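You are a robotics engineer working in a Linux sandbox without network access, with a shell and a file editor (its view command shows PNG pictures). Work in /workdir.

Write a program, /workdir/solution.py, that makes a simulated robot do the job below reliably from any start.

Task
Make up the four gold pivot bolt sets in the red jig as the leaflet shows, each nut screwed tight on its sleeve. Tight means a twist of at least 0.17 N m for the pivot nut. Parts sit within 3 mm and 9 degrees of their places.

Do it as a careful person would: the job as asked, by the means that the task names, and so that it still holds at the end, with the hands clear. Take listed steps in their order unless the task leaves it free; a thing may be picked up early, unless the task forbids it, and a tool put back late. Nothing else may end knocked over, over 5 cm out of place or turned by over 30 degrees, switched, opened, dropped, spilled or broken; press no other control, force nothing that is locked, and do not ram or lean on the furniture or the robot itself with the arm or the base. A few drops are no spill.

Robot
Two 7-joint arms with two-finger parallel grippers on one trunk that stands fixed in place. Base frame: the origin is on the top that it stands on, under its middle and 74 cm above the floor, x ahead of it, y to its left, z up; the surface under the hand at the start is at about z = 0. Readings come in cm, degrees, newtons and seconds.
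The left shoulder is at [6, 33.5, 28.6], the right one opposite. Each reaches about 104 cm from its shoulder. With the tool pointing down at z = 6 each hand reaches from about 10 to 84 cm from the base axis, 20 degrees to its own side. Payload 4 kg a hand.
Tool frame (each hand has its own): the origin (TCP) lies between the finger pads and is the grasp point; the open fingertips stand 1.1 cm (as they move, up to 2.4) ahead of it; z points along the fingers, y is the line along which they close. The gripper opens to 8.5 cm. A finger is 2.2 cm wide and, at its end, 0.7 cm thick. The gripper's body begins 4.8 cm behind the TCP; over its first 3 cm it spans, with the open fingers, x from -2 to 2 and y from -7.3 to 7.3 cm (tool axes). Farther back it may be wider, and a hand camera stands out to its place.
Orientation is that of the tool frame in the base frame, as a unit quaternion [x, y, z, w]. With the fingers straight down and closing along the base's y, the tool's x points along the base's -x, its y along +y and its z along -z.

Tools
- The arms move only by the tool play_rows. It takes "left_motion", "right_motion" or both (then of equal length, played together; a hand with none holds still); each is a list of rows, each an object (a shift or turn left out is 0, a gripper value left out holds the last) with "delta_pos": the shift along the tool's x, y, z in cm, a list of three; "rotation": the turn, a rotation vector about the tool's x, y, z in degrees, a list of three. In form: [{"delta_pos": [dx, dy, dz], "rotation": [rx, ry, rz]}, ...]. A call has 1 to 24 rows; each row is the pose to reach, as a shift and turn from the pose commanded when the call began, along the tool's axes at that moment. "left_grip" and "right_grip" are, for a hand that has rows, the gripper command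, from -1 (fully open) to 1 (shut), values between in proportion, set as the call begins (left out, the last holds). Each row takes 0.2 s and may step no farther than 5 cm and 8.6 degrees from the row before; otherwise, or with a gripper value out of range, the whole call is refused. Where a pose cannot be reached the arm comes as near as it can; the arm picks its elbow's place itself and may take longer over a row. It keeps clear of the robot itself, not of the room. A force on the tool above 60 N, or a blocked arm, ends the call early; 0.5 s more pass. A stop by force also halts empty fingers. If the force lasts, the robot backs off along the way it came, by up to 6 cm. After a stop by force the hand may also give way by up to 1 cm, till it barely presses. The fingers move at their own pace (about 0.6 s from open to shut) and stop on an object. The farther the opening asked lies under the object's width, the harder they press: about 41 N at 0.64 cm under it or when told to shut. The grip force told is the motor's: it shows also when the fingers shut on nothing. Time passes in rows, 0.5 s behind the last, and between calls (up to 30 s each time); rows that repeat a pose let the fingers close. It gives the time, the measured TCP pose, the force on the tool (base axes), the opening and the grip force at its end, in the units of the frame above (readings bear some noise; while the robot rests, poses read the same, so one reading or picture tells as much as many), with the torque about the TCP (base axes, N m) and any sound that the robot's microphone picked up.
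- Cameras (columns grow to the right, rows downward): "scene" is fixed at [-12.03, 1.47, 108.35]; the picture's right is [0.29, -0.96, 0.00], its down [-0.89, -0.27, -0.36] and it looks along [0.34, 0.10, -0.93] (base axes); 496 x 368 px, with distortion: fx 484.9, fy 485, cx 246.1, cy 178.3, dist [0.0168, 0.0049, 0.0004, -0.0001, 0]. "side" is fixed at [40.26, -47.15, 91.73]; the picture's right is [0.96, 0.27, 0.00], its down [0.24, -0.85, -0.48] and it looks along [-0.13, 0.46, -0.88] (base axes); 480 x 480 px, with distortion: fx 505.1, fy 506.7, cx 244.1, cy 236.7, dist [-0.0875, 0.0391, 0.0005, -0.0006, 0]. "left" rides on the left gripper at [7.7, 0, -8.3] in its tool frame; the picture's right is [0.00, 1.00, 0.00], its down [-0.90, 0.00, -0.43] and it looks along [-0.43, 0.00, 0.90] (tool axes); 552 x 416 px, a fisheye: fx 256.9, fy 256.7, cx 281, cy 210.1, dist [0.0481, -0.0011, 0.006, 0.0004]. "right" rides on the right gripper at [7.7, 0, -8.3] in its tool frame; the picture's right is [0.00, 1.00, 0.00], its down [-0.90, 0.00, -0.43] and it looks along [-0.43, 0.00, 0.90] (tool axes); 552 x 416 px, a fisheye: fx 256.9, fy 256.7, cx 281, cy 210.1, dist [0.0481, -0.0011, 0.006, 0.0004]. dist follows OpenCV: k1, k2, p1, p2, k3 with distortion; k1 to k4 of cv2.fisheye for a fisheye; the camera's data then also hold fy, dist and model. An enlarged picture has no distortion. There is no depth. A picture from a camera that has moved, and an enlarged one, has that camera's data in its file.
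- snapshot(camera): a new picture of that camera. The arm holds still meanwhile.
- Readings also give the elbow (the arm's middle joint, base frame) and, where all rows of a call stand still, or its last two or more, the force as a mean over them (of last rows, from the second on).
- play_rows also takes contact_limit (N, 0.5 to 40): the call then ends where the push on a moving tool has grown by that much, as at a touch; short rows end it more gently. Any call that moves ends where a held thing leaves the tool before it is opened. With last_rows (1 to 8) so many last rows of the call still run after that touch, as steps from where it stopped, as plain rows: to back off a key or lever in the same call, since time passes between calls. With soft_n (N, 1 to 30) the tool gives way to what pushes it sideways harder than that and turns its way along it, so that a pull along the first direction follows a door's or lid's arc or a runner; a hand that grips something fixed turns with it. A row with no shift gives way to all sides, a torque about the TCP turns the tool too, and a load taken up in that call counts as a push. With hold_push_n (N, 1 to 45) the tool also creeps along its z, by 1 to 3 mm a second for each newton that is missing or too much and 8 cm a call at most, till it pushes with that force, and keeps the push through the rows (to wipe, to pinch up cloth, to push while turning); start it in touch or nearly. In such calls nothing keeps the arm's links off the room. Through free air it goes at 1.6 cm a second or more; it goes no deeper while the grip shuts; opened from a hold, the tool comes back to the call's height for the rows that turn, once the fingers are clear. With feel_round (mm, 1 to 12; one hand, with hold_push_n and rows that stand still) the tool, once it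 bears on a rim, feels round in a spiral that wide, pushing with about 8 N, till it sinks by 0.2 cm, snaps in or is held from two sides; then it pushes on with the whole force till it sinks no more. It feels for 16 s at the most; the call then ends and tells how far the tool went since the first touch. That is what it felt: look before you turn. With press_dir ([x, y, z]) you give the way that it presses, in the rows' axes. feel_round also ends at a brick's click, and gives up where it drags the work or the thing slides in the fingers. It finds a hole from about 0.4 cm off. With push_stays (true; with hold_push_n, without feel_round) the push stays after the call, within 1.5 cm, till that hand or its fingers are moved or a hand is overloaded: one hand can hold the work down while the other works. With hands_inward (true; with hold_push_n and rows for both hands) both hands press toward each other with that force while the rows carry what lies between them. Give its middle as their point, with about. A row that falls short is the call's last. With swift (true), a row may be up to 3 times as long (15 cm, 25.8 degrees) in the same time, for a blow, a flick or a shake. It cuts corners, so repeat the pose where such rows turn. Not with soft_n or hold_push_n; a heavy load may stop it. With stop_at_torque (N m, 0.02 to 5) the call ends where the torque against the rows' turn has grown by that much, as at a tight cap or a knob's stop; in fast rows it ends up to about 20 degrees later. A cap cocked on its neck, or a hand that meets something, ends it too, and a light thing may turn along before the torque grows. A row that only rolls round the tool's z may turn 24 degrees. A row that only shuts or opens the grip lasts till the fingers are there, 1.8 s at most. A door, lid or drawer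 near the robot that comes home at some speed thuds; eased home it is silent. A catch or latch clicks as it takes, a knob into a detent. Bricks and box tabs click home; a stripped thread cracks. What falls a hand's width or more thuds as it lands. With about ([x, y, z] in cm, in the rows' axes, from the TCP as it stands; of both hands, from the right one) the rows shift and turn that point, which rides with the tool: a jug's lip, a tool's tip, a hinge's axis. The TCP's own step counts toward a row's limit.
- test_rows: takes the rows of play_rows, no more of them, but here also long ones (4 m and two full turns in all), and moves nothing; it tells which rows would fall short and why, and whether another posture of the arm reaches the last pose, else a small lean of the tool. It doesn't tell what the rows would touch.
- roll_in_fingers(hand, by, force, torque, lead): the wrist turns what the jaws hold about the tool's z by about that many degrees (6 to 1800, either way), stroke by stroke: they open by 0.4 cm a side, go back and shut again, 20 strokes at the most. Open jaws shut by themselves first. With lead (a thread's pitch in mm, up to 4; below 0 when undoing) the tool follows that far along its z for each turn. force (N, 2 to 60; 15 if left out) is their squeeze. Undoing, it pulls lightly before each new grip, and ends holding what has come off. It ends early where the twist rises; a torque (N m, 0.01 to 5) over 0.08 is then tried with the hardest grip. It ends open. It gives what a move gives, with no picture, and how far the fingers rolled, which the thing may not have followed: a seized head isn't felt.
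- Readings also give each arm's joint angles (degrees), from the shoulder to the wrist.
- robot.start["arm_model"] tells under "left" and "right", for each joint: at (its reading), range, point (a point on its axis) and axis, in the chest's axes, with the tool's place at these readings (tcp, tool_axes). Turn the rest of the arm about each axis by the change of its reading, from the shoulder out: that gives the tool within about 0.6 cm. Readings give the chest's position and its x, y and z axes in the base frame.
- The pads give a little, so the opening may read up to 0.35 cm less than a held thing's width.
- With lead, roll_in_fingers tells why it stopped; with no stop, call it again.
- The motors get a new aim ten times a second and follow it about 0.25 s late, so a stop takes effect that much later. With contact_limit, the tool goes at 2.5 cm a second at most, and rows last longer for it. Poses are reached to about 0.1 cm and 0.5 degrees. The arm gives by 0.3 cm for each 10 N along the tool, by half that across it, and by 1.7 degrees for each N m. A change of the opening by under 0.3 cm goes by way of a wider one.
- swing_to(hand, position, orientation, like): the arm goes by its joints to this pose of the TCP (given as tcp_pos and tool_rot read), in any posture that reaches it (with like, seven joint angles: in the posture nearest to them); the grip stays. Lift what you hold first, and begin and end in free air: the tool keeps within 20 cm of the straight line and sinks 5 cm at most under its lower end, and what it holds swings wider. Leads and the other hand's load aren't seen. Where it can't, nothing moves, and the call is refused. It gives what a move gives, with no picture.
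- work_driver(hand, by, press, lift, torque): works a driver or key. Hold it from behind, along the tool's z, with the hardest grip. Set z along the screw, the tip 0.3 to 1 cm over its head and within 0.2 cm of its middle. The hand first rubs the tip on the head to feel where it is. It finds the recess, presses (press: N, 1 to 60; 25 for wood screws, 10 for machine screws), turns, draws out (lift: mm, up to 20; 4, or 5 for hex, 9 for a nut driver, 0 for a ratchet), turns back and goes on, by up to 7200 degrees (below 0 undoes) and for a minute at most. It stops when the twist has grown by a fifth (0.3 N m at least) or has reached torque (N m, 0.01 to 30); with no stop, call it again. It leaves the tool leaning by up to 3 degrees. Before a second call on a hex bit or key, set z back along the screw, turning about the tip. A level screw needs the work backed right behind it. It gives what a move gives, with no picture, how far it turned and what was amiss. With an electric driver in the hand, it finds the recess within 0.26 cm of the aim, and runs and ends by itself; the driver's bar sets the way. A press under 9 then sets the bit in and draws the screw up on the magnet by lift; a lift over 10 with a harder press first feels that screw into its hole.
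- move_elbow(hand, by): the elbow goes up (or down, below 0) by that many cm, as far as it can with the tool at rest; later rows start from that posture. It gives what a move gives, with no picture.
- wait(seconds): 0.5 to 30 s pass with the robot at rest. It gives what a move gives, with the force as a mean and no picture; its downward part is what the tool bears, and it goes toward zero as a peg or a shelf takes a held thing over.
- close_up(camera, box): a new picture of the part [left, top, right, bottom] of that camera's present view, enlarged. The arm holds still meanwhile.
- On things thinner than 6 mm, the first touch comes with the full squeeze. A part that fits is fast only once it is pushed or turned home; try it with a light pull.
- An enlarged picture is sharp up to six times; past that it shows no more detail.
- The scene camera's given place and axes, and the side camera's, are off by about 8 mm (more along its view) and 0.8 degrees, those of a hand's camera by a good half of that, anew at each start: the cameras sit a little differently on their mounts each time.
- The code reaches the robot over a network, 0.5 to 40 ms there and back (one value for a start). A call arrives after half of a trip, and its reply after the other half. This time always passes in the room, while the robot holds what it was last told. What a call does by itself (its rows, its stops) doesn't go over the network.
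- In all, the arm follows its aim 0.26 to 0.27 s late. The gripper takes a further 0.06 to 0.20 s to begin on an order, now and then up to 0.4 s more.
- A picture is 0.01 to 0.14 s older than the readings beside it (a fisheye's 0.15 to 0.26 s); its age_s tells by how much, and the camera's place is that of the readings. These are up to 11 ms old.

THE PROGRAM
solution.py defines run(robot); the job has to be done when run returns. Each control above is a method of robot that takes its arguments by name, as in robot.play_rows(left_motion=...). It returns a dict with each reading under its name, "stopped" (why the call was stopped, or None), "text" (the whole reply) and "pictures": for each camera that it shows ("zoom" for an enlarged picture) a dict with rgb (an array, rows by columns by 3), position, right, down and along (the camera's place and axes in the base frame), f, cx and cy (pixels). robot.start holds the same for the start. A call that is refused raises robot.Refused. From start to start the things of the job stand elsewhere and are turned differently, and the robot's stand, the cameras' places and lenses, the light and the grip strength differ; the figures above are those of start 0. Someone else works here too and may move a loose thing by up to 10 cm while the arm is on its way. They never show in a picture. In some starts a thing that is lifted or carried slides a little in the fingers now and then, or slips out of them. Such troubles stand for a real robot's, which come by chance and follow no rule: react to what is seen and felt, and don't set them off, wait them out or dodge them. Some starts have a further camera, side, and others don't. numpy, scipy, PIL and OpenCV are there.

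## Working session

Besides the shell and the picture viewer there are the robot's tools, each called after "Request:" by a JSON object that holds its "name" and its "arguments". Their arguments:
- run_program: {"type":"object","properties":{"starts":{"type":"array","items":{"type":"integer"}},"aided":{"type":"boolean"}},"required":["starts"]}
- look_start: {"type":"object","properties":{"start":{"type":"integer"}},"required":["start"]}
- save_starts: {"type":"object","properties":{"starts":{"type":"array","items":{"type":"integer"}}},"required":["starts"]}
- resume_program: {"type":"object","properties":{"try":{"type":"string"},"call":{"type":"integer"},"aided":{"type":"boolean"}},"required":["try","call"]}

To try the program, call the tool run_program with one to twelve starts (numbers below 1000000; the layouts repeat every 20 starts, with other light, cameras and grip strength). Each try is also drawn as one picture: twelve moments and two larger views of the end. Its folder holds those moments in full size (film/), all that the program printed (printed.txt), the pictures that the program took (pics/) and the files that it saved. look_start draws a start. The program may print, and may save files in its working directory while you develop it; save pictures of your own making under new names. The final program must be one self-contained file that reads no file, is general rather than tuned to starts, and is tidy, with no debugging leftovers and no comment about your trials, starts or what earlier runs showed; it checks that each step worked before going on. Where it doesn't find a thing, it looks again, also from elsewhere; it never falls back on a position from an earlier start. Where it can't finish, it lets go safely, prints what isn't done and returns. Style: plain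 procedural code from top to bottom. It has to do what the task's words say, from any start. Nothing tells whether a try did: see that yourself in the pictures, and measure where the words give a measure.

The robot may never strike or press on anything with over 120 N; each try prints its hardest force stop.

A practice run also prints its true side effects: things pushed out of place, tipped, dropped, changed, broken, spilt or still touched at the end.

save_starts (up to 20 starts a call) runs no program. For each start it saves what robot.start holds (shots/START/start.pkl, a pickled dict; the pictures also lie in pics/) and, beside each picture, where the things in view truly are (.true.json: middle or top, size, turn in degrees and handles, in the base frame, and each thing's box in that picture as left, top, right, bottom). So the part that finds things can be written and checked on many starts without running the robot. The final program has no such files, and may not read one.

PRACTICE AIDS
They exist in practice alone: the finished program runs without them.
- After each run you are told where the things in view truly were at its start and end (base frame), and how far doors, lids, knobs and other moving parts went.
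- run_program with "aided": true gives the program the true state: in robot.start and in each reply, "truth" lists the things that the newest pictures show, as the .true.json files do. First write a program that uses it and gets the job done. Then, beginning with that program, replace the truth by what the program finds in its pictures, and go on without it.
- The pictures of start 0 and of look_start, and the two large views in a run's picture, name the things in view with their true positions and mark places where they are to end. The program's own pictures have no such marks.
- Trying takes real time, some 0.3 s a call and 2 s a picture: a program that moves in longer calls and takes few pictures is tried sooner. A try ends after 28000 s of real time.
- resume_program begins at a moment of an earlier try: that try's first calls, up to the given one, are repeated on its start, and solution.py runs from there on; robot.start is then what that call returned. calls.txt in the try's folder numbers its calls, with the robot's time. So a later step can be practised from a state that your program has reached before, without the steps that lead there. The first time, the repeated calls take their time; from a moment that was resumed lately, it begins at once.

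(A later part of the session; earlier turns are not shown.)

Request:
{"name": "run_program", "arguments": {"starts": [67,68,69,70,71,72,73,74,75,76,77,78], "aided": false}}

```text
start 67: the program ran to its end; ended at 1624 s after 961 calls; force stops 0; side effects: none; picture: runs/015_start67/film.png
truly, at the start (base frame, cm): long pivot bolt middle [46.0, -4.7, 4.5], turned 123.0 degrees; pivot washer middle [35.0, -28.3, 2.8], turned -101.0 degrees; black sleeve middle [24.4, 32.8, 3.2], turned -141.0 degrees; short pivot bolt middle [12.1, 17.8, 3.3], turned 119.0 degrees; pivot washer middle [34.0, -33.6, 2.8], turned -101.0 degrees; white sleeve middle [23.7, -0.6, 1.9], turned -121.0 degrees; short pivot bolt middle [47.7, 2.1, 3.3], turned -112.0 degrees; pivot washer middle [32.9, -38.9, 2.8], turned -101.0 degrees; white sleeve middle [16.5, -40.6, 1.9], turned 90.0 degrees; long pivot bolt middle [29.2, 24.8, 4.5], turned 159.0 degrees; pivot washer middle [31.9, -44.2, 2.8], turned -101.0 degrees; black sleeve middle [30.3, 15.1, 3.2], turned 170.0 degrees; pivot nut middle [40.7, -21.4, 0.7], turned 146.0 degrees; pivot nut middle [41.7, -15.0, 0.7], turned 116.0 degrees; pivot nut middle [45.4, -47.2, 0.7], turned 69.0 degrees; pivot nut middle [22.1, -17.3, 0.7], turned -104.0 degrees
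truly, at the end (base frame, cm): long pivot bolt middle [34.0, -13.9, 5.3], turned 87.0 degrees; pivot washer middle [34.0, -13.9, 1.9], turned -75.0 degrees; black sleeve middle [34.1, 5.9, 5.3], turned 70.0 degrees; short pivot bolt middle [34.0, -0.7, 4.1], turned 147.0 degrees; pivot washer middle [34.0, 5.9, 1.9], turned -88.0 degrees; white sleeve middle [34.0, -7.3, 4.0], turned 126.0 degrees; short pivot bolt middle [34.0, -7.3, 4.1], turned -153.0 degrees; pivot washer middle [34.0, -0.7, 1.9], turned -91.0 degrees; white sleeve middle [34.0, -0.7, 4.0], turned -157.0 degrees; long pivot bolt middle [34.0, 5.9, 5.3], turned 87.0 degrees; pivot washer middle [34.0, -7.3, 1.9], turned 90.0 degrees; black sleeve middle [34.0, -14.0, 5.3], turned 132.0 degrees; pivot nut middle [34.0, -0.7, 6.6], turned -28.0 degrees; pivot nut middle [34.0, 5.9, 9.1], turned -83.0 degrees; pivot nut middle [34.0, -7.3, 6.6], turned -155.0 degrees; pivot nut middle [34.0, -13.9, 9.1], turned 43.0 degrees

start 68: the program ran to its end; ended at 1760 s after 1052 calls; force stops 0; side effects: none; picture: runs/015_start68/film.png
truly, at the start (base frame, cm): long pivot bolt middle [36.2, 8.0, 4.5], turned 136.0 degrees; pivot washer middle [38.1, -22.1, 2.8], turned -99.0 degrees; black sleeve middle [35.5, 40.3, 3.2], turned 97.0 degrees; short pivot bolt middle [34.2, 23.5, 3.3], turned -139.0 degrees; pivot washer middle [37.3, -27.4, 2.8], turned -99.0 degrees; white sleeve middle [17.8, -10.5, 1.9], turned 64.0 degrees; short pivot bolt middle [35.8, 29.1, 3.3], turned -56.0 degrees; pivot washer middle [36.5, -32.8, 2.8], turned -99.0 degrees; white sleeve middle [35.4, -11.2, 1.9], turned 92.0 degrees; long pivot bolt middle [17.2, 23.6, 4.5], turned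 104.0 degrees; pivot washer middle [35.7, -38.1, 2.8], turned -99.0 degrees; black sleeve middle [31.0, 42.1, 3.2], turned -11.0 degrees; pivot nut middle [41.6, 14.1, 0.7], turned -118.0 degrees; pivot nut middle [17.6, -3.7, 0.7], turned -82.0 degrees; pivot nut middle [20.6, -21.0, 0.7], turned 6.0 degrees; pivot nut middle [53.4, -30.4, 0.7], turned 76.0 degrees
truly, at the end (base frame, cm): long pivot bolt middle [29.0, -8.9, 5.3], turned 147.0 degrees; pivot washer middle [29.0, -8.9, 1.9], turned -70.0 degrees; black sleeve middle [29.0, 10.9, 5.3], turned -163.0 degrees; short pivot bolt middle [29.0, 4.3, 4.1], turned 147.0 degrees; pivot washer middle [29.0, 10.9, 1.9], turned -82.0 degrees; white sleeve middle [29.0, -2.3, 4.0], turned 54.0 degrees; short pivot bolt middle [29.0, -2.3, 4.1], turned 147.0 degrees; pivot washer middle [29.0, 4.3, 1.9], turned -80.0 degrees; white sleeve middle [29.0, 4.3, 4.0], turned 37.0 degrees; long pivot bolt middle [29.0, 10.9, 5.3], turned 27.0 degrees; pivot washer middle [29.0, -2.3, 1.9], turned -88.0 degrees; black sleeve middle [29.0, -9.0, 5.3], turned -110.0 degrees; pivot nut middle [29.0, 10.9, 9.1], turned 46.0 degrees; pivot nut middle [29.0, -2.3, 6.6], turned -14.0 degrees; pivot nut middle [29.0, -8.9, 9.1], turned 101.0 degrees; pivot nut middle [29.0, 4.3, 6.6], turned -19.0 degrees

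start 69: the program ran to its end; ended at 1412 s after 821 calls; force stops 0; side effects: none; picture: runs/015_start69/film.png
truly, at the start (base frame, cm): long pivot bolt middle [13.1, 12.8, 4.5], turned 118.0 degrees; pivot washer middle [39.6, -21.5, 2.8], turned -90.0 degrees; black sleeve middle [32.3, 23.0, 3.2], turned -67.0 degrees; short pivot bolt middle [20.4, 35.6, 3.3], turned 73.0 degrees; pivot washer middle [39.6, -26.9, 2.8], turned -90.0 degrees; white sleeve middle [39.9, -2.6, 1.9], turned -58.0 degrees; short pivot bolt middle [34.0, -4.0, 3.3], turned 13.0 degrees; pivot washer middle [39.5, -32.3, 2.8], turned -90.0 degrees; white sleeve middle [46.6, -34.3, 1.9], turned 148.0 degrees; long pivot bolt middle [23.0, 16.5, 4.5], turned -91.0 degrees; pivot washer middle [39.5, -37.7, 2.8], turned -90.0 degrees; black sleeve middle [30.8, 35.6, 3.2], turned -112.0 degrees; pivot nut middle [57.1, -37.3, 0.7], turned 111.0 degrees; pivot nut middle [24.4, -18.3, 0.7], turned 106.0 degrees; pivot nut middle [22.4, -30.0, 0.7], turned 1.0 degrees; pivot nut middle [32.7, -24.5, 0.7], turned 94.0 degrees
truly, at the end (base frame, cm): long pivot bolt middle [29.0, 10.9, 5.3], turned 87.0 degrees; pivot washer middle [29.0, -8.9, 1.9], turned -99.0 degrees; black sleeve middle [29.0, -8.9, 5.3], turned -136.0 degrees; short pivot bolt middle [29.0, 4.3, 4.1], turned -153.0 degrees; pivot washer middle [29.0, -2.2, 1.9], turned -94.0 degrees; white sleeve middle [29.0, -2.3, 4.0], turned 23.0 degrees; short pivot bolt middle [29.0, -2.3, 4.1], turned 87.0 degrees; pivot washer middle [29.0, 11.0, 1.9], turned -84.0 degrees; white sleeve middle [29.0, 4.3, 4.0], turned -130.0 degrees; long pivot bolt middle [29.0, -8.9, 5.3], turned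 -93.0 degrees; pivot washer middle [29.0, 4.3, 1.9], turned -81.0 degrees; black sleeve middle [29.0, 10.9, 5.3], turned 122.0 degrees; pivot nut middle [29.0, 4.3, 6.6], turned -20.0 degrees; pivot nut middle [29.0, -2.3, 6.6], turned -133.0 degrees; pivot nut middle [29.0, -8.9, 9.1], turned 101.0 degrees; pivot nut middle [29.0, 10.9, 9.1], turned -136.0 degrees

start 70: the program ran to its end; ended at 1402 s after 826 calls; force stops 0; side effects: none; picture: runs/015_start70/film.png
truly, at the start (base frame, cm): long pivot bolt middle [41.9, -14.1, 4.5], turned 28.0 degrees; pivot washer middle [38.6, -24.4, 2.8], turned -94.0 degrees; black sleeve middle [30.2, 27.1, 3.2], turned 5.0 degrees; short pivot bolt middle [47.4, 24.7, 3.3], turned 116.0 degrees; pivot washer middle [38.2, -29.7, 2.8], turned -94.0 degrees; white sleeve middle [47.7, -16.1, 1.9], turned -110.0 degrees; short pivot bolt middle [41.0, 2.4, 3.3], turned 155.0 degrees; pivot washer middle [37.8, -35.1, 2.8], turned -94.0 degrees; white sleeve middle [22.5, -6.8, 1.9], turned -145.0 degrees; long pivot bolt middle [43.5, -5.6, 4.5], turned 98.0 degrees; pivot washer middle [37.4, -40.5, 2.8], turned -94.0 degrees; black sleeve middle [25.3, 10.6, 3.2], turned 32.0 degrees; pivot nut middle [44.0, 9.8, 0.7], turned 22.0 degrees; pivot nut middle [32.4, -17.6, 0.7], turned 159.0 degrees; pivot nut middle [21.5, -22.2, 0.7], turned -33.0 degrees; pivot nut middle [22.6, -16.2, 0.7], turned -146.0 degrees
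truly, at the end (base frame, cm): long pivot bolt middle [34.0, 10.9, 5.3], turned 27.0 degrees; pivot washer middle [34.0, -8.9, 1.9], turned -103.0 degrees; black sleeve middle [34.1, 10.9, 5.3], turned -62.0 degrees; short pivot bolt middle [34.0, 4.3, 4.1], turned 27.0 degrees; pivot washer middle [34.0, 4.3, 1.9], turned -100.0 degrees; white sleeve middle [34.0, 4.3, 4.0], turned 168.0 degrees; short pivot bolt middle [34.0, -2.3, 4.1], turned 87.0 degrees; pivot washer middle [34.0, 10.9, 1.9], turned -102.0 degrees; white sleeve middle [34.0, -2.3, 4.0], turned 178.0 degrees; long pivot bolt middle [34.0, -8.9, 5.3], turned 87.0 degrees; pivot washer middle [34.0, -2.3, 1.9], turned 80.0 degrees; black sleeve middle [34.0, -8.9, 5.3], turned -37.0 degrees; pivot nut middle [34.0, -8.9, 9.1], turned 23.0 degrees; pivot nut middle [34.0, 10.9, 9.1], turned -55.0 degrees; pivot nut middle [34.0, 4.3, 6.6], turned 58.0 degrees; pivot nut middle [34.0, -2.3, 6.6], turned -8.0 degrees

start 71: the program ran to its end; ended at 1400 s after 819 calls; force stops 0; side effects: none; picture: runs/015_start71/film.png
truly, at the start (base frame, cm): long pivot bolt middle [36.5, 32.8, 4.5], turned -88.0 degrees; pivot washer middle [40.4, -19.1, 2.8], turned -90.0 degrees; black sleeve middle [15.0, 27.2, 3.2], turned -153.0 degrees; short pivot bolt middle [35.3, 19.7, 3.3], turned 100.0 degrees; pivot washer middle [40.5, -24.5, 2.8], turned -90.0 degrees; white sleeve middle [39.1, 0.1, 1.9], turned 139.0 degrees; short pivot bolt middle [34.9, 25.5, 3.3], turned 128.0 degrees; pivot washer middle [40.5, -29.9, 2.8], turned -90.0 degrees; white sleeve middle [16.3, 1.6, 1.9], turned -20.0 degrees; long pivot bolt middle [29.6, 26.1, 4.5], turned -167.0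 degrees; pivot washer middle [40.6, -35.3, 2.8], turned -90.0 degrees; black sleeve middle [23.4, 41.5, 3.2], turned 11.0 degrees; pivot nut middle [55.6, -27.8, 0.7], turned 1.0 degrees; pivot nut middle [19.6, -16.3, 0.7], turned -156.0 degrees; pivot nut middle [49.2, -20.4, 0.7], turned -106.0 degrees; pivot nut middle [27.7, -22.9, 0.7], turned -124.0 degrees
truly, at the end (base frame, cm): long pivot bolt middle [29.0, -3.9, 5.3], turned -153.0 degrees; pivot washer middle [29.0, -3.9, 1.9], turned -97.0 degrees; black sleeve middle [29.0, 15.9, 5.3], turned 169.0 degrees; short pivot bolt middle [29.0, 2.7, 4.1], turned 87.0 degrees; pivot washer middle [29.0, 9.3, 1.9], turned -95.0 degrees; white sleeve middle [29.0, 2.7, 4.0], turned -110.0 degrees; short pivot bolt middle [29.0, 9.3, 4.1], turned 27.0 degrees; pivot washer middle [28.9, 15.9, 1.9], turned -96.0 degrees; white sleeve middle [29.0, 9.3, 4.0], turned -74.0 degrees; long pivot bolt middle [29.0, 15.9, 5.3], turned 147.0 degrees; pivot washer middle [29.0, 2.7, 1.9], turned -95.0 degrees; black sleeve middle [29.0, -3.9, 5.3], turned -133.0 degrees; pivot nut middle [29.0, 9.3, 6.6], turned -136.0 degrees; pivot nut middle [29.0, 2.7, 6.6], turned -71.0 degrees; pivot nut middle [29.0, 15.9, 9.1], turned 106.0 degrees; pivot nut middle [29.0, -3.9, 9.1], turned -75.0 degrees

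start 72: the program ran to its end; ended at 1700 s after 1003 calls; force stops 0; side effects: none; picture: runs/015_start72/film.png
truly, at the start (base frame, cm): long pivot bolt middle [38.6, 28.4, 4.5], turned 35.0 degrees; pivot washer middle [43.2, -19.7, 2.8], turned -75.0 degrees; black sleeve middle [23.4, 27.8, 3.2], turned 116.0 degrees; short pivot bolt middle [43.0, 9.5, 3.3], turned 88.0 degrees; pivot washer middle [44.6, -24.9, 2.8], turned -75.0 degrees; white sleeve middle [43.4, -6.7, 1.9], turned 120.0 degrees; short pivot bolt middle [11.5, 23.1, 3.3], turned 95.0 degrees; pivot washer middle [46.0, -30.1, 2.8], turned -75.0 degrees; white sleeve middle [21.3, 6.9, 1.9], turned 84.0 degrees; long pivot bolt middle [25.1, 49.3, 4.5], turned -74.0 degrees; pivot washer middle [47.5, -35.3, 2.8], turned -75.0 degrees; black sleeve middle [44.4, 3.9, 3.2], turned -14.0 degrees; pivot nut middle [19.7, 12.9, 0.7], turned 63.0 degrees; pivot nut middle [22.5, -35.0, 0.7], turned 56.0 degrees; pivot nut middle [35.2, -28.7, 0.7], turned -169.0 degrees; pivot nut middle [27.0, -20.3, 0.7], turned -16.0 degrees
truly, at the end (base frame, cm): long pivot bolt middle [34.0, -3.9, 5.3], turned -33.0 degrees; pivot washer middle [34.0, -3.9, 1.9], turned -101.0 degrees; black sleeve middle [34.0, -4.0, 5.3], turned 77.0 degrees; short pivot bolt middle [34.0, 2.7, 4.1], turned 87.0 degrees; pivot washer middle [34.0, 15.9, 1.9], turned -80.0 degrees; white sleeve middle [34.1, 9.3, 4.0], turned 172.0 degrees; short pivot bolt middle [34.0, 9.3, 4.1], turned -93.0 degrees; pivot washer middle [34.1, 9.3, 1.9], turned -95.0 degrees; white sleeve middle [34.0, 2.7, 4.0], turned 63.0 degrees; long pivot bolt middle [34.0, 15.9, 5.3], turned -153.0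 degrees; pivot washer middle [34.0, 2.6, 1.9], turned 86.0 degrees; black sleeve middle [34.0, 15.8, 5.3], turned 23.0 degrees; pivot nut middle [34.0, -3.9, 9.1], turned 87.0 degrees; pivot nut middle [34.0, 15.9, 9.1], turned 132.0 degrees; pivot nut middle [34.0, 9.3, 6.6], turned -118.0 degrees; pivot nut middle [34.0, 2.7, 6.6], turned 58.0 degrees

start 73: the program ran to its end; ended at 1347 s after 805 calls; force stops 0; side effects: none; picture: runs/015_start73/film.png
truly, at the start (base frame, cm): long pivot bolt middle [24.9, 3.5, 4.5], turned -85.0 degrees; pivot washer middle [39.8, -24.0, 2.8], turned -83.0 degrees; black sleeve middle [25.4, 12.6, 3.2], turned -42.0 degrees; short pivot bolt middle [46.3, 7.0, 3.3], turned -36.0 degrees; pivot washer middle [40.5, -29.4, 2.8], turned -83.0 degrees; white sleeve middle [30.4, -38.8, 1.9], turned 135.0 degrees; short pivot bolt middle [28.5, 31.8, 3.3], turned -56.0 degrees; pivot washer middle [41.1, -34.7, 2.8], turned -83.0 degrees; white sleeve middle [15.8, -1.6, 1.9], turned -69.0 degrees; long pivot bolt middle [33.3, 21.5, 4.5], turned -141.0 degrees; pivot washer middle [41.8, -40.1, 2.8], turned -83.0 degrees; black sleeve middle [43.9, 27.9, 3.2], turned -100.0 degrees; pivot nut middle [41.0, -11.1, 0.7], turned -3.0 degrees; pivot nut middle [20.8, -28.0, 0.7], turned -5.0 degrees; pivot nut middle [23.9, -5.5, 0.7], turned 116.0 degrees; pivot nut middle [42.0, -16.2, 0.7], turned 126.0 degrees
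truly, at the end (base frame, cm): long pivot bolt middle [34.0, -8.9, 5.3], turned -93.0 degrees; pivot washer middle [34.0, -8.9, 1.9], turned -84.0 degrees; black sleeve middle [34.1, -8.9, 5.3], turned -97.0 degrees; short pivot bolt middle [34.0, -2.3, 4.1], turned -33.0 degrees; pivot washer middle [34.0, 4.3, 1.9], turned -106.0 degrees; white sleeve middle [34.0, 4.3, 4.0], turned -173.0 degrees; short pivot bolt middle [34.0, 4.3, 4.1], turned -153.0 degrees; pivot washer middle [34.1, 10.9, 1.9], turned -74.0 degrees; white sleeve middle [34.0, -2.3, 4.0], turned -17.0 degrees; long pivot bolt middle [34.0, 10.9, 5.3], turned 147.0 degrees; pivot washer middle [34.0, -2.3, 1.9], turned -107.0 degrees; black sleeve middle [34.1, 10.9, 5.3], turned 163.0 degrees; pivot nut middle [34.0, 10.9, 9.1], turned 64.0 degrees; pivot nut middle [34.0, -2.3, 6.6], turned 50.0 degrees; pivot nut middle [34.0, -8.9, 9.1], turned -75.0 degrees; pivot nut middle [34.0, 4.3, 6.6], turned -124.0 degrees

start 74: the program ran to its end; ended at 1571 s after 920 calls; force stops 0; side effects: none; picture: runs/015_start74/film.png
truly, at the start (base frame, cm): long pivot bolt middle [48.0, 43.5, 4.5], turned -108.0 degrees; pivot washer middle [43.1, -19.2, 2.8], turned -94.0 degrees; black sleeve middle [26.7, 45.6, 3.2], turned -114.0 degrees; short pivot bolt middle [17.1, 3.0, 3.3], turned -13.0 degrees; pivot washer middle [42.8, -24.6, 2.8], turned -94.0 degrees; white sleeve middle [25.7, -13.4, 1.9], turned 27.0 degrees; short pivot bolt middle [61.0, 29.9, 3.3], turned 107.0 degrees; pivot washer middle [42.4, -30.0, 2.8], turned -94.0 degrees; white sleeve middle [55.5, -40.4, 1.9], turned 35.0 degrees; long pivot bolt middle [43.7, 1.8, 4.5], turned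 48.0 degrees; pivot washer middle [42.1, -35.4, 2.8], turned -94.0 degrees; black sleeve middle [17.9, 8.7, 3.2], turned -91.0 degrees; pivot nut middle [23.2, -1.2, 0.7], turned -114.0 degrees; pivot nut middle [35.4, -37.0, 0.7], turned -42.0 degrees; pivot nut middle [27.0, -19.0, 0.7], turned -90.0 degrees; pivot nut middle [44.0, -12.2, 0.7], turned -105.0 degrees
truly, at the end (base frame, cm): long pivot bolt middle [34.0, 10.9, 5.3], turned -153.0 degrees; pivot washer middle [34.0, -8.8, 1.9], turned -102.0 degrees; black sleeve middle [34.1, 10.9, 5.3], turned 132.0 degrees; short pivot bolt middle [34.0, 4.3, 4.1], turned 27.0 degrees; pivot washer middle [34.0, 10.9, 1.9], turned -89.0 degrees; white sleeve middle [34.0, 4.3, 4.0], turned 37.0 degrees; short pivot bolt middle [34.0, -2.3, 4.1], turned -33.0 degrees; pivot washer middle [34.0, 4.2, 1.9], turned -100.0 degrees; white sleeve middle [34.0, -2.3, 4.0], turned 72.0 degrees; long pivot bolt middle [34.0, -8.9, 5.3], turned 27.0 degrees; pivot washer middle [34.0, -2.3, 1.9], turned -101.0 degrees; black sleeve middle [34.1, -8.9, 5.3], turned -128.0 degrees; pivot nut middle [34.0, -8.9, 9.1], turned -155.0 degrees; pivot nut middle [34.0, 10.9, 9.1], turned 99.0 degrees; pivot nut middle [34.0, -2.3, 6.6], turned 173.0 degrees; pivot nut middle [34.0, 4.3, 6.6], turned -1.0 degrees

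start 75: the program ran to its end; ended at 1623 s after 992 calls; force stops 0; side effects: none; picture: runs/015_start75/film.png
truly, at the start (base frame, cm): long pivot bolt middle [15.2, 26.9, 4.5], turned -92.0 degrees; pivot washer middle [35.7, -25.4, 2.8], turned -75.0 degrees; black sleeve middle [49.0, 37.0, 3.2], turned -5.0 degrees; short pivot bolt middle [25.4, 15.3, 3.3], turned 81.0 degrees; pivot washer middle [37.2, -30.6, 2.8], turned -75.0 degrees; white sleeve middle [7.8, -21.7, 1.9], turned 108.0 degrees; short pivot bolt middle [27.0, 29.7, 3.3], turned -93.0 degrees; pivot washer middle [38.6, -35.8, 2.8], turned -75.0 degrees; white sleeve middle [22.1, -34.1, 1.9], turned -176.0 degrees; long pivot bolt middle [18.4, 17.1, 4.5], turned -16.0 degrees; pivot washer middle [40.1, -41.0, 2.8], turned -75.0 degrees; black sleeve middle [36.7, 22.6, 3.2], turned -172.0 degrees; pivot nut middle [45.9, 1.7, 0.7], turned -32.0 degrees; pivot nut middle [24.4, -16.1, 0.7], turned 131.0 degrees; pivot nut middle [42.6, -8.0, 0.7], turned -113.0 degrees; pivot nut middle [17.1, -36.5, 0.7], turned 11.0 degrees
truly, at the end (base frame, cm): long pivot bolt middle [34.0, 10.9, 5.3], turned -153.0 degrees; pivot washer middle [34.0, -8.9, 1.9], turned -94.0 degrees; black sleeve middle [34.0, -9.0, 5.3], turned -91.0 degrees; short pivot bolt middle [34.0, -2.3, 4.1], turned 87.0 degrees; pivot washer middle [34.0, 10.9, 1.9], turned -96.0 degrees; white sleeve middle [34.0, 4.3, 4.0], turned 159.0 degrees; short pivot bolt middle [34.0, 4.3, 4.1], turned -93.0 degrees; pivot washer middle [34.0, 4.4, 1.9], turned -95.0 degrees; white sleeve middle [34.0, -2.3, 4.0], turned -121.0 degrees; long pivot bolt middle [34.0, -8.9, 5.3], turned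 -33.0 degrees; pivot washer middle [34.0, -2.2, 1.9], turned 84.0 degrees; black sleeve middle [34.0, 10.9, 5.3], turned -179.0 degrees; pivot nut middle [34.0, -2.3, 6.6], turned 52.0 degrees; pivot nut middle [34.0, -8.9, 9.1], turned 166.0 degrees; pivot nut middle [34.0, 4.3, 6.6], turned -62.0 degrees; pivot nut middle [34.0, 10.9, 9.1], turned -55.0 degrees

start 76: the program ran to its end; ended at 1748 s after 1039 calls; force stops 0; side effects: none; picture: runs/015_start76/film.png
truly, at the start (base frame, cm): long pivot bolt middle [21.6, 21.1, 4.5], turned -127.0 degrees; pivot washer middle [30.2, -16.0, 2.8], turned -78.0 degrees; black sleeve middle [27.1, 29.7, 3.2], turned 167.0 degrees; short pivot bolt middle [40.0, 24.1, 3.3], turned -130.0 degrees; pivot washer middle [31.3, -21.3, 2.8], turned -78.0 degrees; white sleeve middle [14.3, -34.8, 1.9], turned 92.0 degrees; short pivot bolt middle [21.2, 55.6, 3.3], turned 166.0 degrees; pivot washer middle [32.4, -26.6, 2.8], turned -78.0 degrees; white sleeve middle [18.7, -24.2, 1.9], turned -168.0 degrees; long pivot bolt middle [16.8, 38.8, 4.5], turned -52.0 degrees; pivot washer middle [33.6, -31.9, 2.8], turned -78.0 degrees; black sleeve middle [21.8, 31.1, 3.2], turned 178.0 degrees; pivot nut middle [41.4, 10.9, 0.7], turned 173.0 degrees; pivot nut middle [37.7, 1.9, 0.7], turned -156.0 degrees; pivot nut middle [21.3, -14.7, 0.7], turned -130.0 degrees; pivot nut middle [51.0, -39.2, 0.7], turned -7.0 degrees
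truly, at the end (base frame, cm): long pivot bolt middle [29.0, -3.9, 5.3], turned -153.0 degrees; pivot washer middle [29.0, 15.9, 1.9], turned -103.0 degrees; black sleeve middle [29.0, 15.9, 5.3], turned 171.0 degrees; short pivot bolt middle [29.0, 2.7, 4.1], turned 147.0 degrees; pivot washer middle [29.0, 9.3, 1.9], turned -99.0 degrees; white sleeve middle [29.0, 9.3, 4.0], turned 145.0 degrees; short pivot bolt middle [29.0, 9.3, 4.1], turned 27.0 degrees; pivot washer middle [29.0, -3.9, 1.9], turned -102.0 degrees; white sleeve middle [29.0, 2.7, 4.0], turned 169.0 degrees; long pivot bolt middle [29.0, 15.9, 5.3], turned -153.0 degrees; pivot washer middle [29.0, 2.7, 1.9], turned 82.0 degrees; black sleeve middle [29.0, -3.9, 5.3], turned 109.0 degrees; pivot nut middle [29.0, 9.3, 6.6], turned 163.0 degrees; pivot nut middle [29.0, 2.7, 6.6], turned -19.0 degrees; pivot nut middle [29.0, 15.9, 9.1], turned -133.0 degrees; pivot nut middle [29.0, -3.9, 9.1], turned 92.0 degrees

start 77: the program ran to its end; ended at 3086 s after 1813 calls; force stops 0; side effects: bs washer2 on the floor; picture: runs/015_start77/film.png
truly, at the start (base frame, cm): long pivot bolt middle [16.6, -2.9, 4.5], turned -88.0 degrees; pivot washer middle [34.2, -26.0, 2.8], turned -90.0 degrees; black sleeve middle [32.2, 24.7, 3.2], turned 87.0 degrees; short pivot bolt middle [53.8, 24.5, 3.3], turned -147.0 degrees; pivot washer middle [34.2, -31.4, 2.8], turned -90.0 degrees; white sleeve middle [20.4, -15.0, 1.9], turned -23.0 degrees; short pivot bolt middle [18.7, 9.3, 3.3], turned 139.0 degrees; pivot washer middle [34.2, -36.8, 2.8], turned -90.0 degrees; white sleeve middle [17.1, -31.9, 1.9], turned 31.0 degrees; long pivot bolt middle [35.8, 3.3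, 4.5], turned -166.0 degrees; pivot washer middle [34.1, -42.2, 2.8], turned -90.0 degrees; black sleeve middle [39.2, 35.9, 3.2], turned 22.0 degrees; pivot nut middle [26.4, -33.5, 0.7], turned -149.0 degrees; pivot nut middle [41.3, -29.7, 0.7], turned 173.0 degrees; pivot nut middle [42.2, -1.5, 0.7], turned -57.0 degrees; pivot nut middle [11.8, -17.0, 0.7], turned 92.0 degrees
truly, at the end (base frame, cm): long pivot bolt middle [29.0, 5.9, 5.3], turned -93.0 degrees; pivot washer middle [29.0, -14.0, 1.9], turned -84.0 degrees; black sleeve middle [29.0, 5.8, 5.3], turned 49.0 degrees; short pivot bolt middle [29.5, -9.4, 2.5], turned -165.0 degrees; pivot washer middle [29.0, -7.3, 3.6], turned -161.0 degrees; white sleeve middle [20.4, -15.0, 1.9], turned -23.0 degrees; short pivot bolt middle [28.6, -0.4, 2.4], turned -179.0 degrees; pivot washer middle [-36.9, 58.1, -73.8], turned 116.0 degrees; white sleeve middle [17.1, -31.9, 1.9], turned 31.0 degrees; long pivot bolt middle [29.0, -13.9, 5.3], turned 147.0 degrees; pivot washer middle [29.0, 5.9, 1.9], turned 133.0 degrees; black sleeve middle [29.0, -14.0, 5.3], turned -61.0 degrees; pivot nut middle [26.4, -33.5, 0.7], turned -149.0 degrees; pivot nut middle [41.3, -29.7, 0.7], turned 173.0 degrees; pivot nut middle [29.0, -13.9, 9.1], turned 99.0 degrees; pivot nut middle [29.0, 5.9, 9.1], turned 173.0 degrees

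start 78: the program ran to its end; ended at 1592 s after 946 calls; force stops 0; side effects: none; picture: runs/015_start78/film.png
truly, at the start (base frame, cm): long pivot bolt middle [22.9, 30.1, 4.5], turned -51.0 degrees; pivot washer middle [41.3, -38.4, 2.8], turned -86.0 degrees; black sleeve middle [44.9, -2.8, 3.2], turned -135.0 degrees; short pivot bolt middle [53.2, 12.9, 3.3], turned 129.0 degrees; pivot washer middle [41.7, -43.8, 2.8], turned -86.0 degrees; white sleeve middle [20.9, -61.9, 1.9], turned 120.0 degrees; short pivot bolt middle [38.8, 21.6, 3.3], turned 90.0 degrees; pivot washer middle [42.0, -49.1, 2.8], turned -86.0 degrees; white sleeve middle [15.8, -18.3, 1.9], turned 22.0 degrees; long pivot bolt middle [45.5, -17.4, 4.5], turned 162.0 degrees; pivot washer middle [42.3, -54.5, 2.8], turned -86.0 degrees; black sleeve middle [30.5, 1.5, 3.2], turned -114.0 degrees; pivot nut middle [22.8, -7.4, 0.7], turned 65.0 degrees; pivot nut middle [49.2, -38.0, 0.7], turned 115.0 degrees; pivot nut middle [33.9, -33.0, 0.7], turned -5.0 degrees; pivot nut middle [30.2, -38.4, 0.7], turned -124.0 degrees
truly, at the end (base frame, cm): long pivot bolt middle [34.0, -4.1, 5.3], turned 87.0 degrees; pivot washer middle [34.0, -23.9, 1.9], turned -89.0 degrees; black sleeve middle [34.0, -24.0, 5.3], turned -172.0 degrees; short pivot bolt middle [34.0, -17.3, 4.1], turned 147.0 degrees; pivot washer middle [33.9, -17.3, 1.9], turned -91.0 degrees; white sleeve middle [34.0, -10.7, 4.0], turned -98.0 degrees; short pivot bolt middle [34.0, -10.7, 4.1], turned 27.0 degrees; pivot washer middle [34.0, -10.7, 1.9], turned -91.0 degrees; white sleeve middle [34.0, -17.4, 4.0], turned -17.0 degrees; long pivot bolt middle [34.0, -23.9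, 5.3], turned 147.0 degrees; pivot washer middle [34.0, -4.2, 1.9], turned -76.0 degrees; black sleeve middle [34.0, -4.1, 5.3], turned -151.0 degrees; pivot nut middle [34.0, -23.9, 9.1], turned 159.0 degrees; pivot nut middle [34.0, -17.3, 6.6], turned 13.0 degrees; pivot nut middle [34.0, -4.1, 9.1], turned -151.0 degrees; pivot nut middle [34.0, -10.7, 6.6], turned -38.0 degrees
```

```bash
cd /workdir; dev/ev 015 150 | grep -v "no way" | cut -c1-150 | head -90; grep -n "=====" runs/015_start77/log.txt | head -20
```

```text
== 015_start67
449:364 travel/rise R  motion=7 t 586.4 [23.73, -0.8, 15.8] stopped in row 7 (right hand): the held thing left the tool
450:## Set 2: the right hand was stopped on its way up.
596:485 travel/swing R swing_to hand=right t 766.8 [26.0, 8.44, 28.09] heard: thud
597:486 travel/swing R swing_to hand=right t 767.7 [26.81, 8.27, 27.27] stopped (right hand): the held thing left the tool
598:## Set 4: the right hand was stopped on its way.
685:  placing [ 19.6  -4.    4.    0.  -57.8] 27.8
1131:## Set 1 is made up and tight
1132:## Set 2 is made up and tight
1133:## Set 3 is made up and tight
1134:## Set 4 is made up and tight
1135:real 2326 cpu 100
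== 015_start68
434:352 travel/swing L swing_to hand=left t 582.1 [29.04, -8.95, 18.11] heard: thud stopped (left hand): the held thing left the tool
435:## Set 1: the left hand was stopped on its way.
636:  placing [ 39.6  -2.5   4.1 105.  -58. ] 11.8
657:525 travel/rise R  motion=7 t 842.4 [40.1, -4.0, 18.18] heard: thud
658:526 travel/swing R swing_to hand=right t 843.2 [39.88, -3.71, 18.15] stopped (right hand): the held thing left the tool
659:## Set 4: the right hand was stopped on its way.
975:806 travel/swing L swing_to hand=left t 1324.4 [32.31, 6.13, 15.05] heard: thud stopped (left hand): the held thing left the tool
976:## Set 3: the left hand was stopped on its way.
1239:## Set 1 is made up and tight
1240:## Set 2 is made up and tight
1241:## Set 3 is made up and tight
1242:## Set 4 is made up and tight
1243:real 2409 cpu 113
== 015_start69
970:## Set 1 is made up and tight
971:## Set 2 is made up and tight
972:## Set 3 is made up and tight
973:## Set 4 is made up and tight
974:real 2005 cpu 73
== 015_start70
868:  placing [ 19.7  -0.2   2.7 210.    0.3] 0.6
975:## Set 1 is made up and tight
976:## Set 2 is made up and tight
977:## Set 3 is made up and tight
978:## Set 4 is made up and tight
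979:real 2037 cpu 78
== 015_start71
968:## Set 1 is made up and tight
969:## Set 2 is made up and tight
970:## Set 3 is made up and tight
971:## Set 4 is made up and tight
972:real 2052 cpu 73
== 015_start72
226:195 travel/swing R swing_to hand=right t 337.4 [33.92, 9.51, 17.43] heard: thud stopped (right hand): the held thing left the tool
227:## Set 3: the right hand was stopped on its way.
318:  placing [ 17.9  -1.9   3.2 120.   -6.7] 1.5
343:287 travel/swing L swing_to hand=left t 492.6 [15.51, -4.38, 20.49] heard: thud stopped (left hand): the held thing left the tool
344:## Set 3: the left hand was stopped on its way.
440:  placing [ 19.3  -3.2   4.4 135.   49. ] 6.2
1199:## Set 1 is made up and tight
1200:## Set 2 is made up and tight
1201:## Set 3 is made up and tight
1202:## Set 4 is made up and tight
1203:real 2299 cpu 134
== 015_start73
949:## Set 1 is made up and tight
950:## Set 2 is made up and tight
951:## Set 3 is made up and tight
952:## Set 4 is made up and tight
953:real 2024 cpu 75
== 015_start74
145:136 travel/swing R swing_to hand=right t 247.6 [34.16, -8.72, 19.88] heard: thud stopped (right hand): the held thing left the tool
146:## Set 1: the right hand was stopped on its way.
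624:504 travel/swing L swing_to hand=left t 807.9 [31.24, -13.8, 15.0] heard: thud stopped (left hand): the held thing left the tool
625:## Set 1: the left hand was stopped on its way.
1083:## Set 1 is made up and tight
1084:## Set 2 is made up and tight
1085:## Set 3 is made up and tight
1086:## Set 4 is made up and tight
1087:real 2199 cpu 103
== 015_start75
890:  placing [ 20.2  -0.6   2.8 105.   25. ] 2.8
912:## Set 4: the fingers did not close on the nut.
986:819 travel/rise R  motion=7 t 1334.7 [20.62, -6.13, 13.26] stopped in row 7 (right hand): the held thing left the tool
987:## Set 4: the right hand was stopped on its way up.
1074:  placing [ 18.6  -6.8   1.5 210.  -57.9] 10.1
1182:## Set 1 is made up and tight
1183:## Set 2 is made up and tight
1184:## Set 3 is made up and tight
1185:## Set 4 is made up and tight
1186:real 2290 cpu 87
== 015_start76
234:200 travel/swing L swing_to hand=left t 339.2 [35.89, 35.78, 17.62] heard: thud stopped (left hand): the held thing left the tool
235:## Set 3: the left hand was stopped on its way.
987:  placing [ 16.   -0.    2.6 135.    0.1] 1.2
1011:851 travel/swing R swing_to hand=right t 1432.9 [21.13, 7.31, 15.38] heard: thud stopped (right hand): the held thing left the tool
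1012:## Set 4: the right hand was stopped on its way.
146:===== long bolt 0
182:===== short bolt 1
216:===== short bolt 2
242:===== short bolt 2
351:===== short bolt 2
466:===== short bolt 2
573:===== short bolt 2
669:===== short bolt 2
769:===== short bolt 2
881:===== short bolt 2
969:===== short bolt 2
1064:===== long bolt 3
1097:===== washer 0
1133:===== washer 1
1169:===== washer 1
1215:===== washer 1
1376:===== washer 1
1421:===== washer 1
1463:===== washer 1
1619:===== washer 1
```

View /workdir/runs/015_start77/film.png

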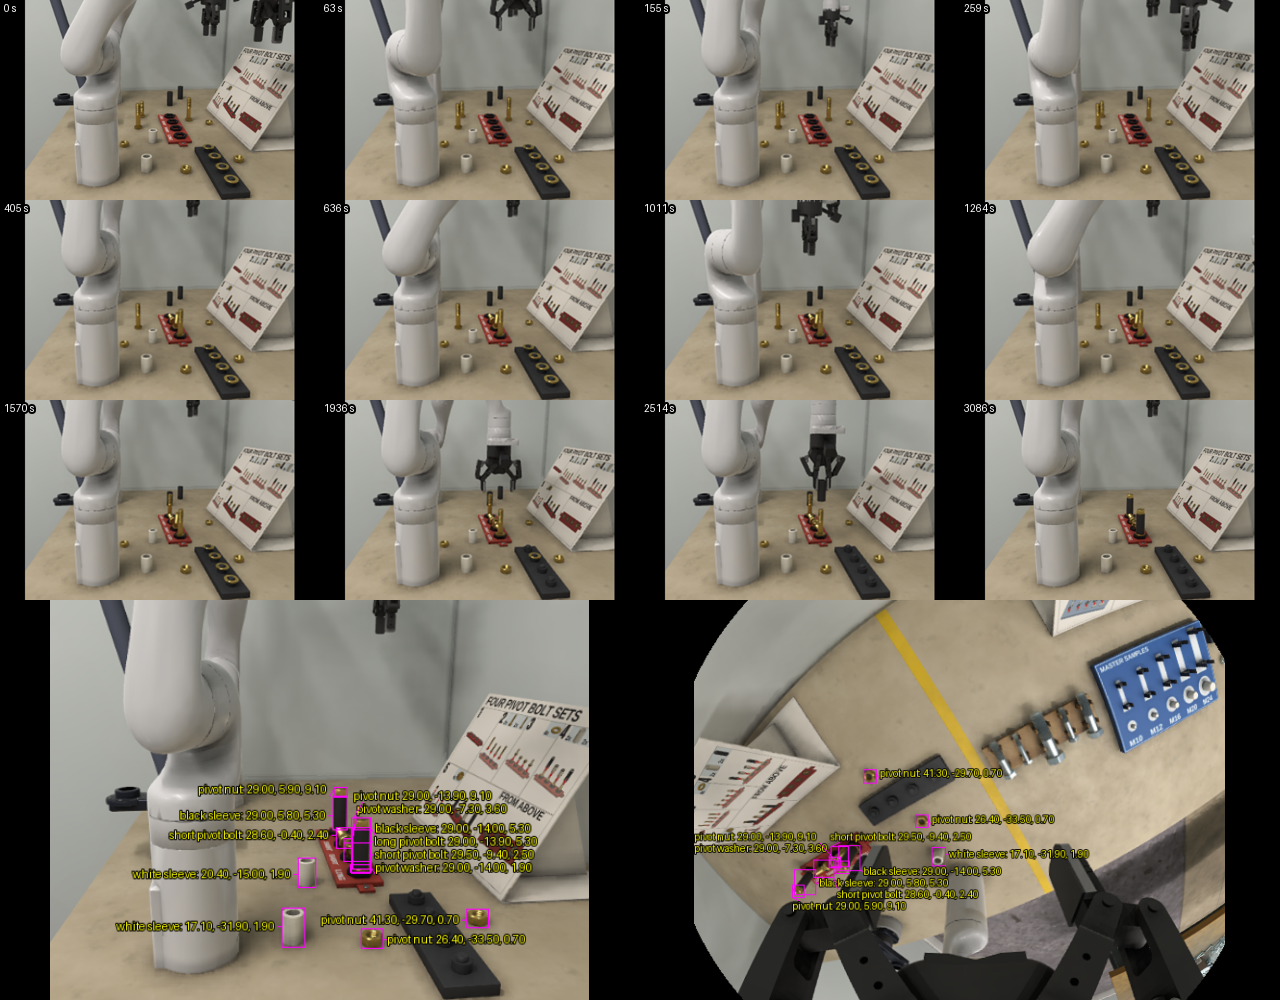

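```bash
cd /workdir; dev/lg 015_start77 230 252 200 | sed -E 's/ q \[[^]]*\]//'; grep -n -E "examined|SURVEY|^##" runs/015_start77/log.txt | cut -c1-260 | head -24; grep -n -E "^##|=====" runs/015_start77/log.txt | sed -n 20,48p; ls runs/015_start77/pics | sed -n 100,130p | tr '\n' ' '
```

```text
  option right short bolt [ 18.7   9.3   5.1 258.5   0. ] 2.3
197 close_on/set_grip R  n1 grip=0.27 [18.73,9.32,14.72] yl -101.4 0.2 F [0.0,-0.3,-0.9] Tz -0.01 w 3.11
198 pick/close_on R  n3 [18.67,9.2,10.3] yl -101.4 -0.0 F [0.2,-1.6,0.1] Tz 0.01 w 3.11
199 pick/close_on R  n12 contact=6 [18.71,9.43,5.21] yl -101.4 -0.1 F [-0.3,-0.9,0.1] Tz -0.01 w 3.11
200 close_on/set_grip R  n1 grip=1.0 [18.69,9.47,5.19] yl -101.4 -0.2 F [0.4,0.4,0.5] Tz -0.02 w 1.54
201 fetch/pick R  n3 [18.52,9.26,7.09] yl -101.4 -0.1 F [0.1,-0.4,-0.2] Tz 0.01 w 1.54
202 travel/rise R  n7 [18.45,9.34,17.74] yl -101.4 -0.1 F [0.8,0.0,-1.1] Tz -0.03 w 1.54
203 travel/swing R swing_to [29.17,-0.56,17.58] yl -90.0 -0.1 F [0.5,0.7,0.4] Tz 0.0 w 0.0 heard: thud
204 travel/set_grip R  n1 grip=1.0 [29.15,-0.53,17.61] yl -90.0 -0.1 F [-0.9,0.4,-0.7] Tz -0.03 w 0.0 stopped in row 1 (right hand): the held thing left the tool
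205 bring_in/can_reach test {'every row is in reach': ''}
  fitting [ 29.1  -0.5   6.  270.1  -0.2] 1.9
## Set 3: the short bolt has left the fingers.
===== short bolt 2
206 let_go/set_grip R  n1 grip=0.65 [29.15,-0.53,17.6] yl -90.0 -0.1 F [0.4,-0.1,-0.2] Tz 0.03 w 1.48
207 travel/swing R swing_to [45.6,-24.92,28.53] yl -150.1 0.2 F [-0.1,0.1,0.3] Tz 0.04 w 1.48
208 travel/swing R swing_to [38.02,-52.09,40.02] yl 149.7 0.1 F [-0.1,0.1,0.4] Tz 0.0 w 1.48
209 travel/set_grip R  n1 grip=-1.0 [38.02,-52.04,39.99] yl 149.9 0.2 F [0.1,0.0,-0.3] Tz -0.02 w 8.52
210 travel/swing L swing_to [29.14,-0.65,14.27] yl 94.5 0.2 F [-0.4,-0.7,-0.7] Tz 0.03 w 8.52
211 travel/set_grip L  n1 grip=-1.0 [29.16,-0.64,14.31] yl 94.5 0.2 F [0.0,0.2,0.1] Tz 0.02 w 8.52
212 find_in_set/look_into_set pic 45
  fit short bolt [-0.1   0.01 -0.    0.    0.    0.   -3.85] share 0.58 score 0.56
  fit short bolt [-0.1   0.01 -0.    0.    0.    0.   -3.85] share 0.58 score 0.56
213 travel/rise L  n2 [29.15,-0.61,14.74] yl 94.5 0.2 F [-0.6,0.5,-0.1] Tz -0.01 w 8.52
135:  examined [('nut', array([ 12. , -17. ,   0.6]), 0.52), ('nut', array([ 12.4, -17. ,   1.2]), 0.42)] -> ('nut', array([ 11.9, -17. ,   0.7]), array([0.04, 0.01, 1.  ]), 0.81, 0.57)
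144:  examined [('long bolt', array([16.7, -3.1,  4.5]), 0.51)] -> ('long bolt', array([16.6, -3. ,  4.6]), array([-0.,  0.,  1.]), 0.83, 0.61)
145:SURVEY missing [] ['washer [ 34.2 -26.    2.8] 0.91', 'washer [ 34.2 -36.7   2.8] 0.83', 'washer [ 34.2 -31.3   2.8] 0.81', 'washer [ 34.2 -42.1   2.8] 0.80', 'nut [ 41.4 -29.6   0.6] 0.71', 'short bolt [54.  24.5  3.2] 0.68', 'white sleeve [ 20.4 -14.9   
241:## Set 3: the short bolt has left the fingers.
313:  examined [('short bolt', array([28.8, -0.5,  2.5]), 0.6), ('short bolt', array([28.5, -0.2,  1. ]), 0.51), ('short bolt', array([28.8, -0.2,  1.8]), 0.47)] -> None
326:  examined [('short bolt', array([28.8, -9.7,  3.2]), 0.36), ('short bolt', array([29.2, -9.5,  4. ]), 0.25), ('short bolt', array([29.4, -9.5,  4.8]), 0.18)] -> None
339:  examined [('short bolt', array([29.9,  1.1,  3.2]), 0.3), ('short bolt', array([30.,  1.,  4.]), 0.2), ('short bolt', array([30.4,  1. ,  4.8]), 0.16)] -> None
348:  examined [('short bolt', array([29.9, -0.8,  3.2]), 0.26)] -> None
349:SURVEY missing ['short bolt'] ['washer [ 34.2 -26.    2.8] 1.32', 'washer [ 34.2 -42.1   2.8] 1.25', 'washer [ 34.2 -31.3   2.8] 1.25', 'washer [ 34.2 -36.7   2.8] 1.24', 'long bolt [16.6 -3.   4.6] 0.91', 'nut [42.2 -1.6  0.6] 0.89', 'nut [ 41.4 -29.6   0
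350:## Set 3: no loose short bolt is in sight.
424:  examined [('short bolt', array([28.8, -0.5,  2.5]), 0.4), ('short bolt', array([28.8, -0.5,  1.8]), 0.25), ('short bolt', array([29.2, -2. ,  3.2]), 0.24), ('short bolt', array([28.5, -0.2,  1. ]), 0.2)] -> None
440:  examined [('short bolt', array([ 51.3, -50. ,   1. ]), 0.3), ('short bolt', array([ 52.9, -50. ,   1. ]), 0.27), ('short bolt', array([ 54.1, -50. ,   1. ]), 0.23), ('short bolt', array([ 45.4, -50. ,   1. ]), 0.23)] -> None
454:  examined [('short bolt', array([ 57.1, -50. ,   1. ]), 0.23), ('short bolt', array([ 61. , -48.8,   3.2]), 0.19), ('short bolt', array([ 63.4, -49.7,   1. ]), 0.19)] -> None
463:  examined [('short bolt', array([ 38.8, -50. ,   1. ]), 0.22)] -> None
464:SURVEY missing ['short bolt'] ['washer [ 34.2 -26.    2.8] 1.33', 'washer [ 34.2 -31.3   2.8] 1.26', 'washer [ 34.2 -36.7   2.8] 1.13', 'washer [ 34.2 -42.1   2.8] 1.10', 'nut [ 41.4 -29.6   0.6] 1.02', 'nut [42.2 -1.6  0.6] 0.89', 'black sleeve [32.3 24.7
465:## Set 3: no loose short bolt is in sight.
536:  examined [('short bolt', array([29.2,  1. ,  3.2]), 0.25), ('short bolt', array([28.8, -0.5,  2.5]), 0.23), ('short bolt', array([29.4,  0.5,  4.8]), 0.19)] -> None
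552:  examined [('short bolt', array([ 55.3, -50. ,   1. ]), 0.25), ('short bolt', array([ 49., -50.,   1.]), 0.24), ('short bolt', array([ 61.9, -50. ,   1. ]), 0.23), ('short bolt', array([ 58.2, -49.7,   1. ]), 0.19)] -> None
561:  examined [('short bolt', array([ 14.9, -15.7,   3.2]), 0.24)] -> None
570:  examined [('short bolt', array([ 15.7, -17.5,   3.2]), 0.22)] -> None
571:SURVEY missing ['short bolt'] ['washer [ 34.2 -26.    2.8] 1.26', 'washer [ 34.2 -36.7   2.8] 1.17', 'washer [ 34.2 -31.3   2.8] 1.12', 'washer [ 34.2 -42.1   2.8] 1.11', 'nut [ 41.4 -29.6   0.6] 1.01', 'black sleeve [32.3 24.7  3.2] 0.91', 'black sleeve [
572:## Set 3: no loose short bolt is in sight.
639:  examined [('short bolt', array([ 47.1, -50. ,   1. ]), 0.2)] -> None
648:  examined [('short bolt', array([ 15.8, -14.9,   3.2]), 0.18)] -> None
1063:## Set 3: no loose short bolt is in sight.
1064:===== long bolt 3
1097:===== washer 0
1133:===== washer 1
1168:## Set 2: the washer is not to be seen in its place.
1169:===== washer 1
1214:## Set 2: the washer is not to be seen in its place.
1215:===== washer 1
1375:## Set 2: the washer is not to be seen in its place.
1376:===== washer 1
1420:## Set 2: the washer is not to be seen in its place.
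1421:===== washer 1
1462:## Set 2: the washer has left the fingers.
1463:===== washer 1
1618:## Set 2: the washer is not to be seen in its place.
1619:===== washer 1
1664:## Set 2: the washer is not to be seen in its place.
1665:===== washer 1
1707:## Set 2: the washer is not to be seen in its place.
1708:===== washer 1
1750:## Set 2: the washer is not to be seen in its place.
1751:===== washer 3
1767:## Set 4: the fingers did not close on the washer.
1768:===== washer 3
1882:===== black sleeve 0
1918:## Set 1: the black sleeve is not to be seen in its place.
1919:===== black sleeve 0
1957:## Set 1: the black sleeve is not to be seen in its place.
1958:===== black sleeve 0
1072_zoom.png 1077_zoom.json 1077_zoom.png 107_left.json 107_left.png 1080_zoom.json 1080_zoom.png 1084_zoom.json 1084_zoom.png 1097_zoom.json 1097_zoom.png 1103_zoom.json 1103_zoom.png 110_left.json 110_left.png 1110_zoom.json 1110_zoom.png 1115_zoom.json 1115_zoom.png 1128_zoom.json 1128_zoom.png 1134_zoom.json 1134_zoom.png 1138_zoom.json 1138_zoom.png 113_left.json 113_left.png 1143_zoom.json 1143_zoom.png 1157_zoom.json 1157_zoom.png 
```

```bash
cd /workdir; sed -n 298,326p runs/015_start77/log.txt | grep -E "fit|pic|examined" | cut -c1-160; cd runs/015_start77; ls pics | grep -E "^(18|19|2)[0-9]{1,2}_zoom.png" | sort -n | tr '\n' ' '; cat ../../dev/show
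```

```text
258 survey/look_from pic 59
262 examine/look_closely pic 60
265 examine/look_closely pic 61
  fit short bolt [-0.1   0.11 -0.   -0.   -0.    0.84  1.13] share 0.44 score 0.62
  fit short bolt [ 0.2  -0.48  0.   -0.   -0.    1.36 22.37] share 0.22 score 0.31
  fit short bolt [-0.18 -0.32  0.    0.    0.    0.87 24.63] share 0.30 score 0.46
  fit short bolt [ -0.12   0.12   0.09  -1.79  -1.02  -0.65 -23.53] share 0.55 score 0.75
  fit short bolt [  0.18  -0.17   1.59   1.45  -0.85   0.7  -21.24] share 0.45 score 0.64
  fit short bolt [-0.15  0.04  0.94  0.9   0.07  0.95  1.64] share 0.45 score 0.52
  examined [('short bolt', array([28.8, -0.5,  2.5]), 0.6), ('short bolt', array([28.5, -0.2,  1. ]), 0.51), ('short bolt', array([28.8, -0.2,  1.8]), 0.47)] ->
268 examine/look_closely pic 62
271 examine/look_closely pic 63
  fit short bolt [  0.08   0.08   0.    -0.     0.     0.   -16.34] share 0.24 score 0.31
  fit short bolt [-0.11 -0.04  0.    0.    0.    0.    8.49] share 0.34 score 0.48
  fit short bolt [-0.3  -0.05 -0.   -0.    0.   -0.    9.95] share 0.27 score 0.31
  fit short bolt [  0.19   1.1    1.07   2.19   0.61  -0.84 -16.86] share 0.72 score 0.80
  fit short bolt [ -0.11   0.96   0.28   2.38   0.68  -0.88 -22.49] share 0.71 score 0.80
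  fit short bolt [-0.36  1.09 -0.2   3.46  0.33  0.11  0.08] share 0.74 score 0.85
  examined [('short bolt', array([28.8, -9.7,  3.2]), 0.36), ('short bolt', array([29.2, -9.5,  4. ]), 0.25), ('short bolt', array([29.4, -9.5,  4.8]), 0.18)] -
180_zoom.png 187_zoom.png 193_zoom.png 208_zoom.png 215_zoom.png 224_zoom.png 244_zoom.png 248_zoom.png 298_zoom.png 1802_zoom.png 1879_zoom.png #!/usr/bin/env python3
# show cols size files...
import sys,glob; sys.path.insert(0,'/workdir/dev')
from mont import *
F=[f for g in sys.argv[3:] for f in sorted(glob.glob(g))]
mont([cv2.imread(f)[...,::-1] for f in F],int(sys.argv[1]),int(sys.argv[2]))
```

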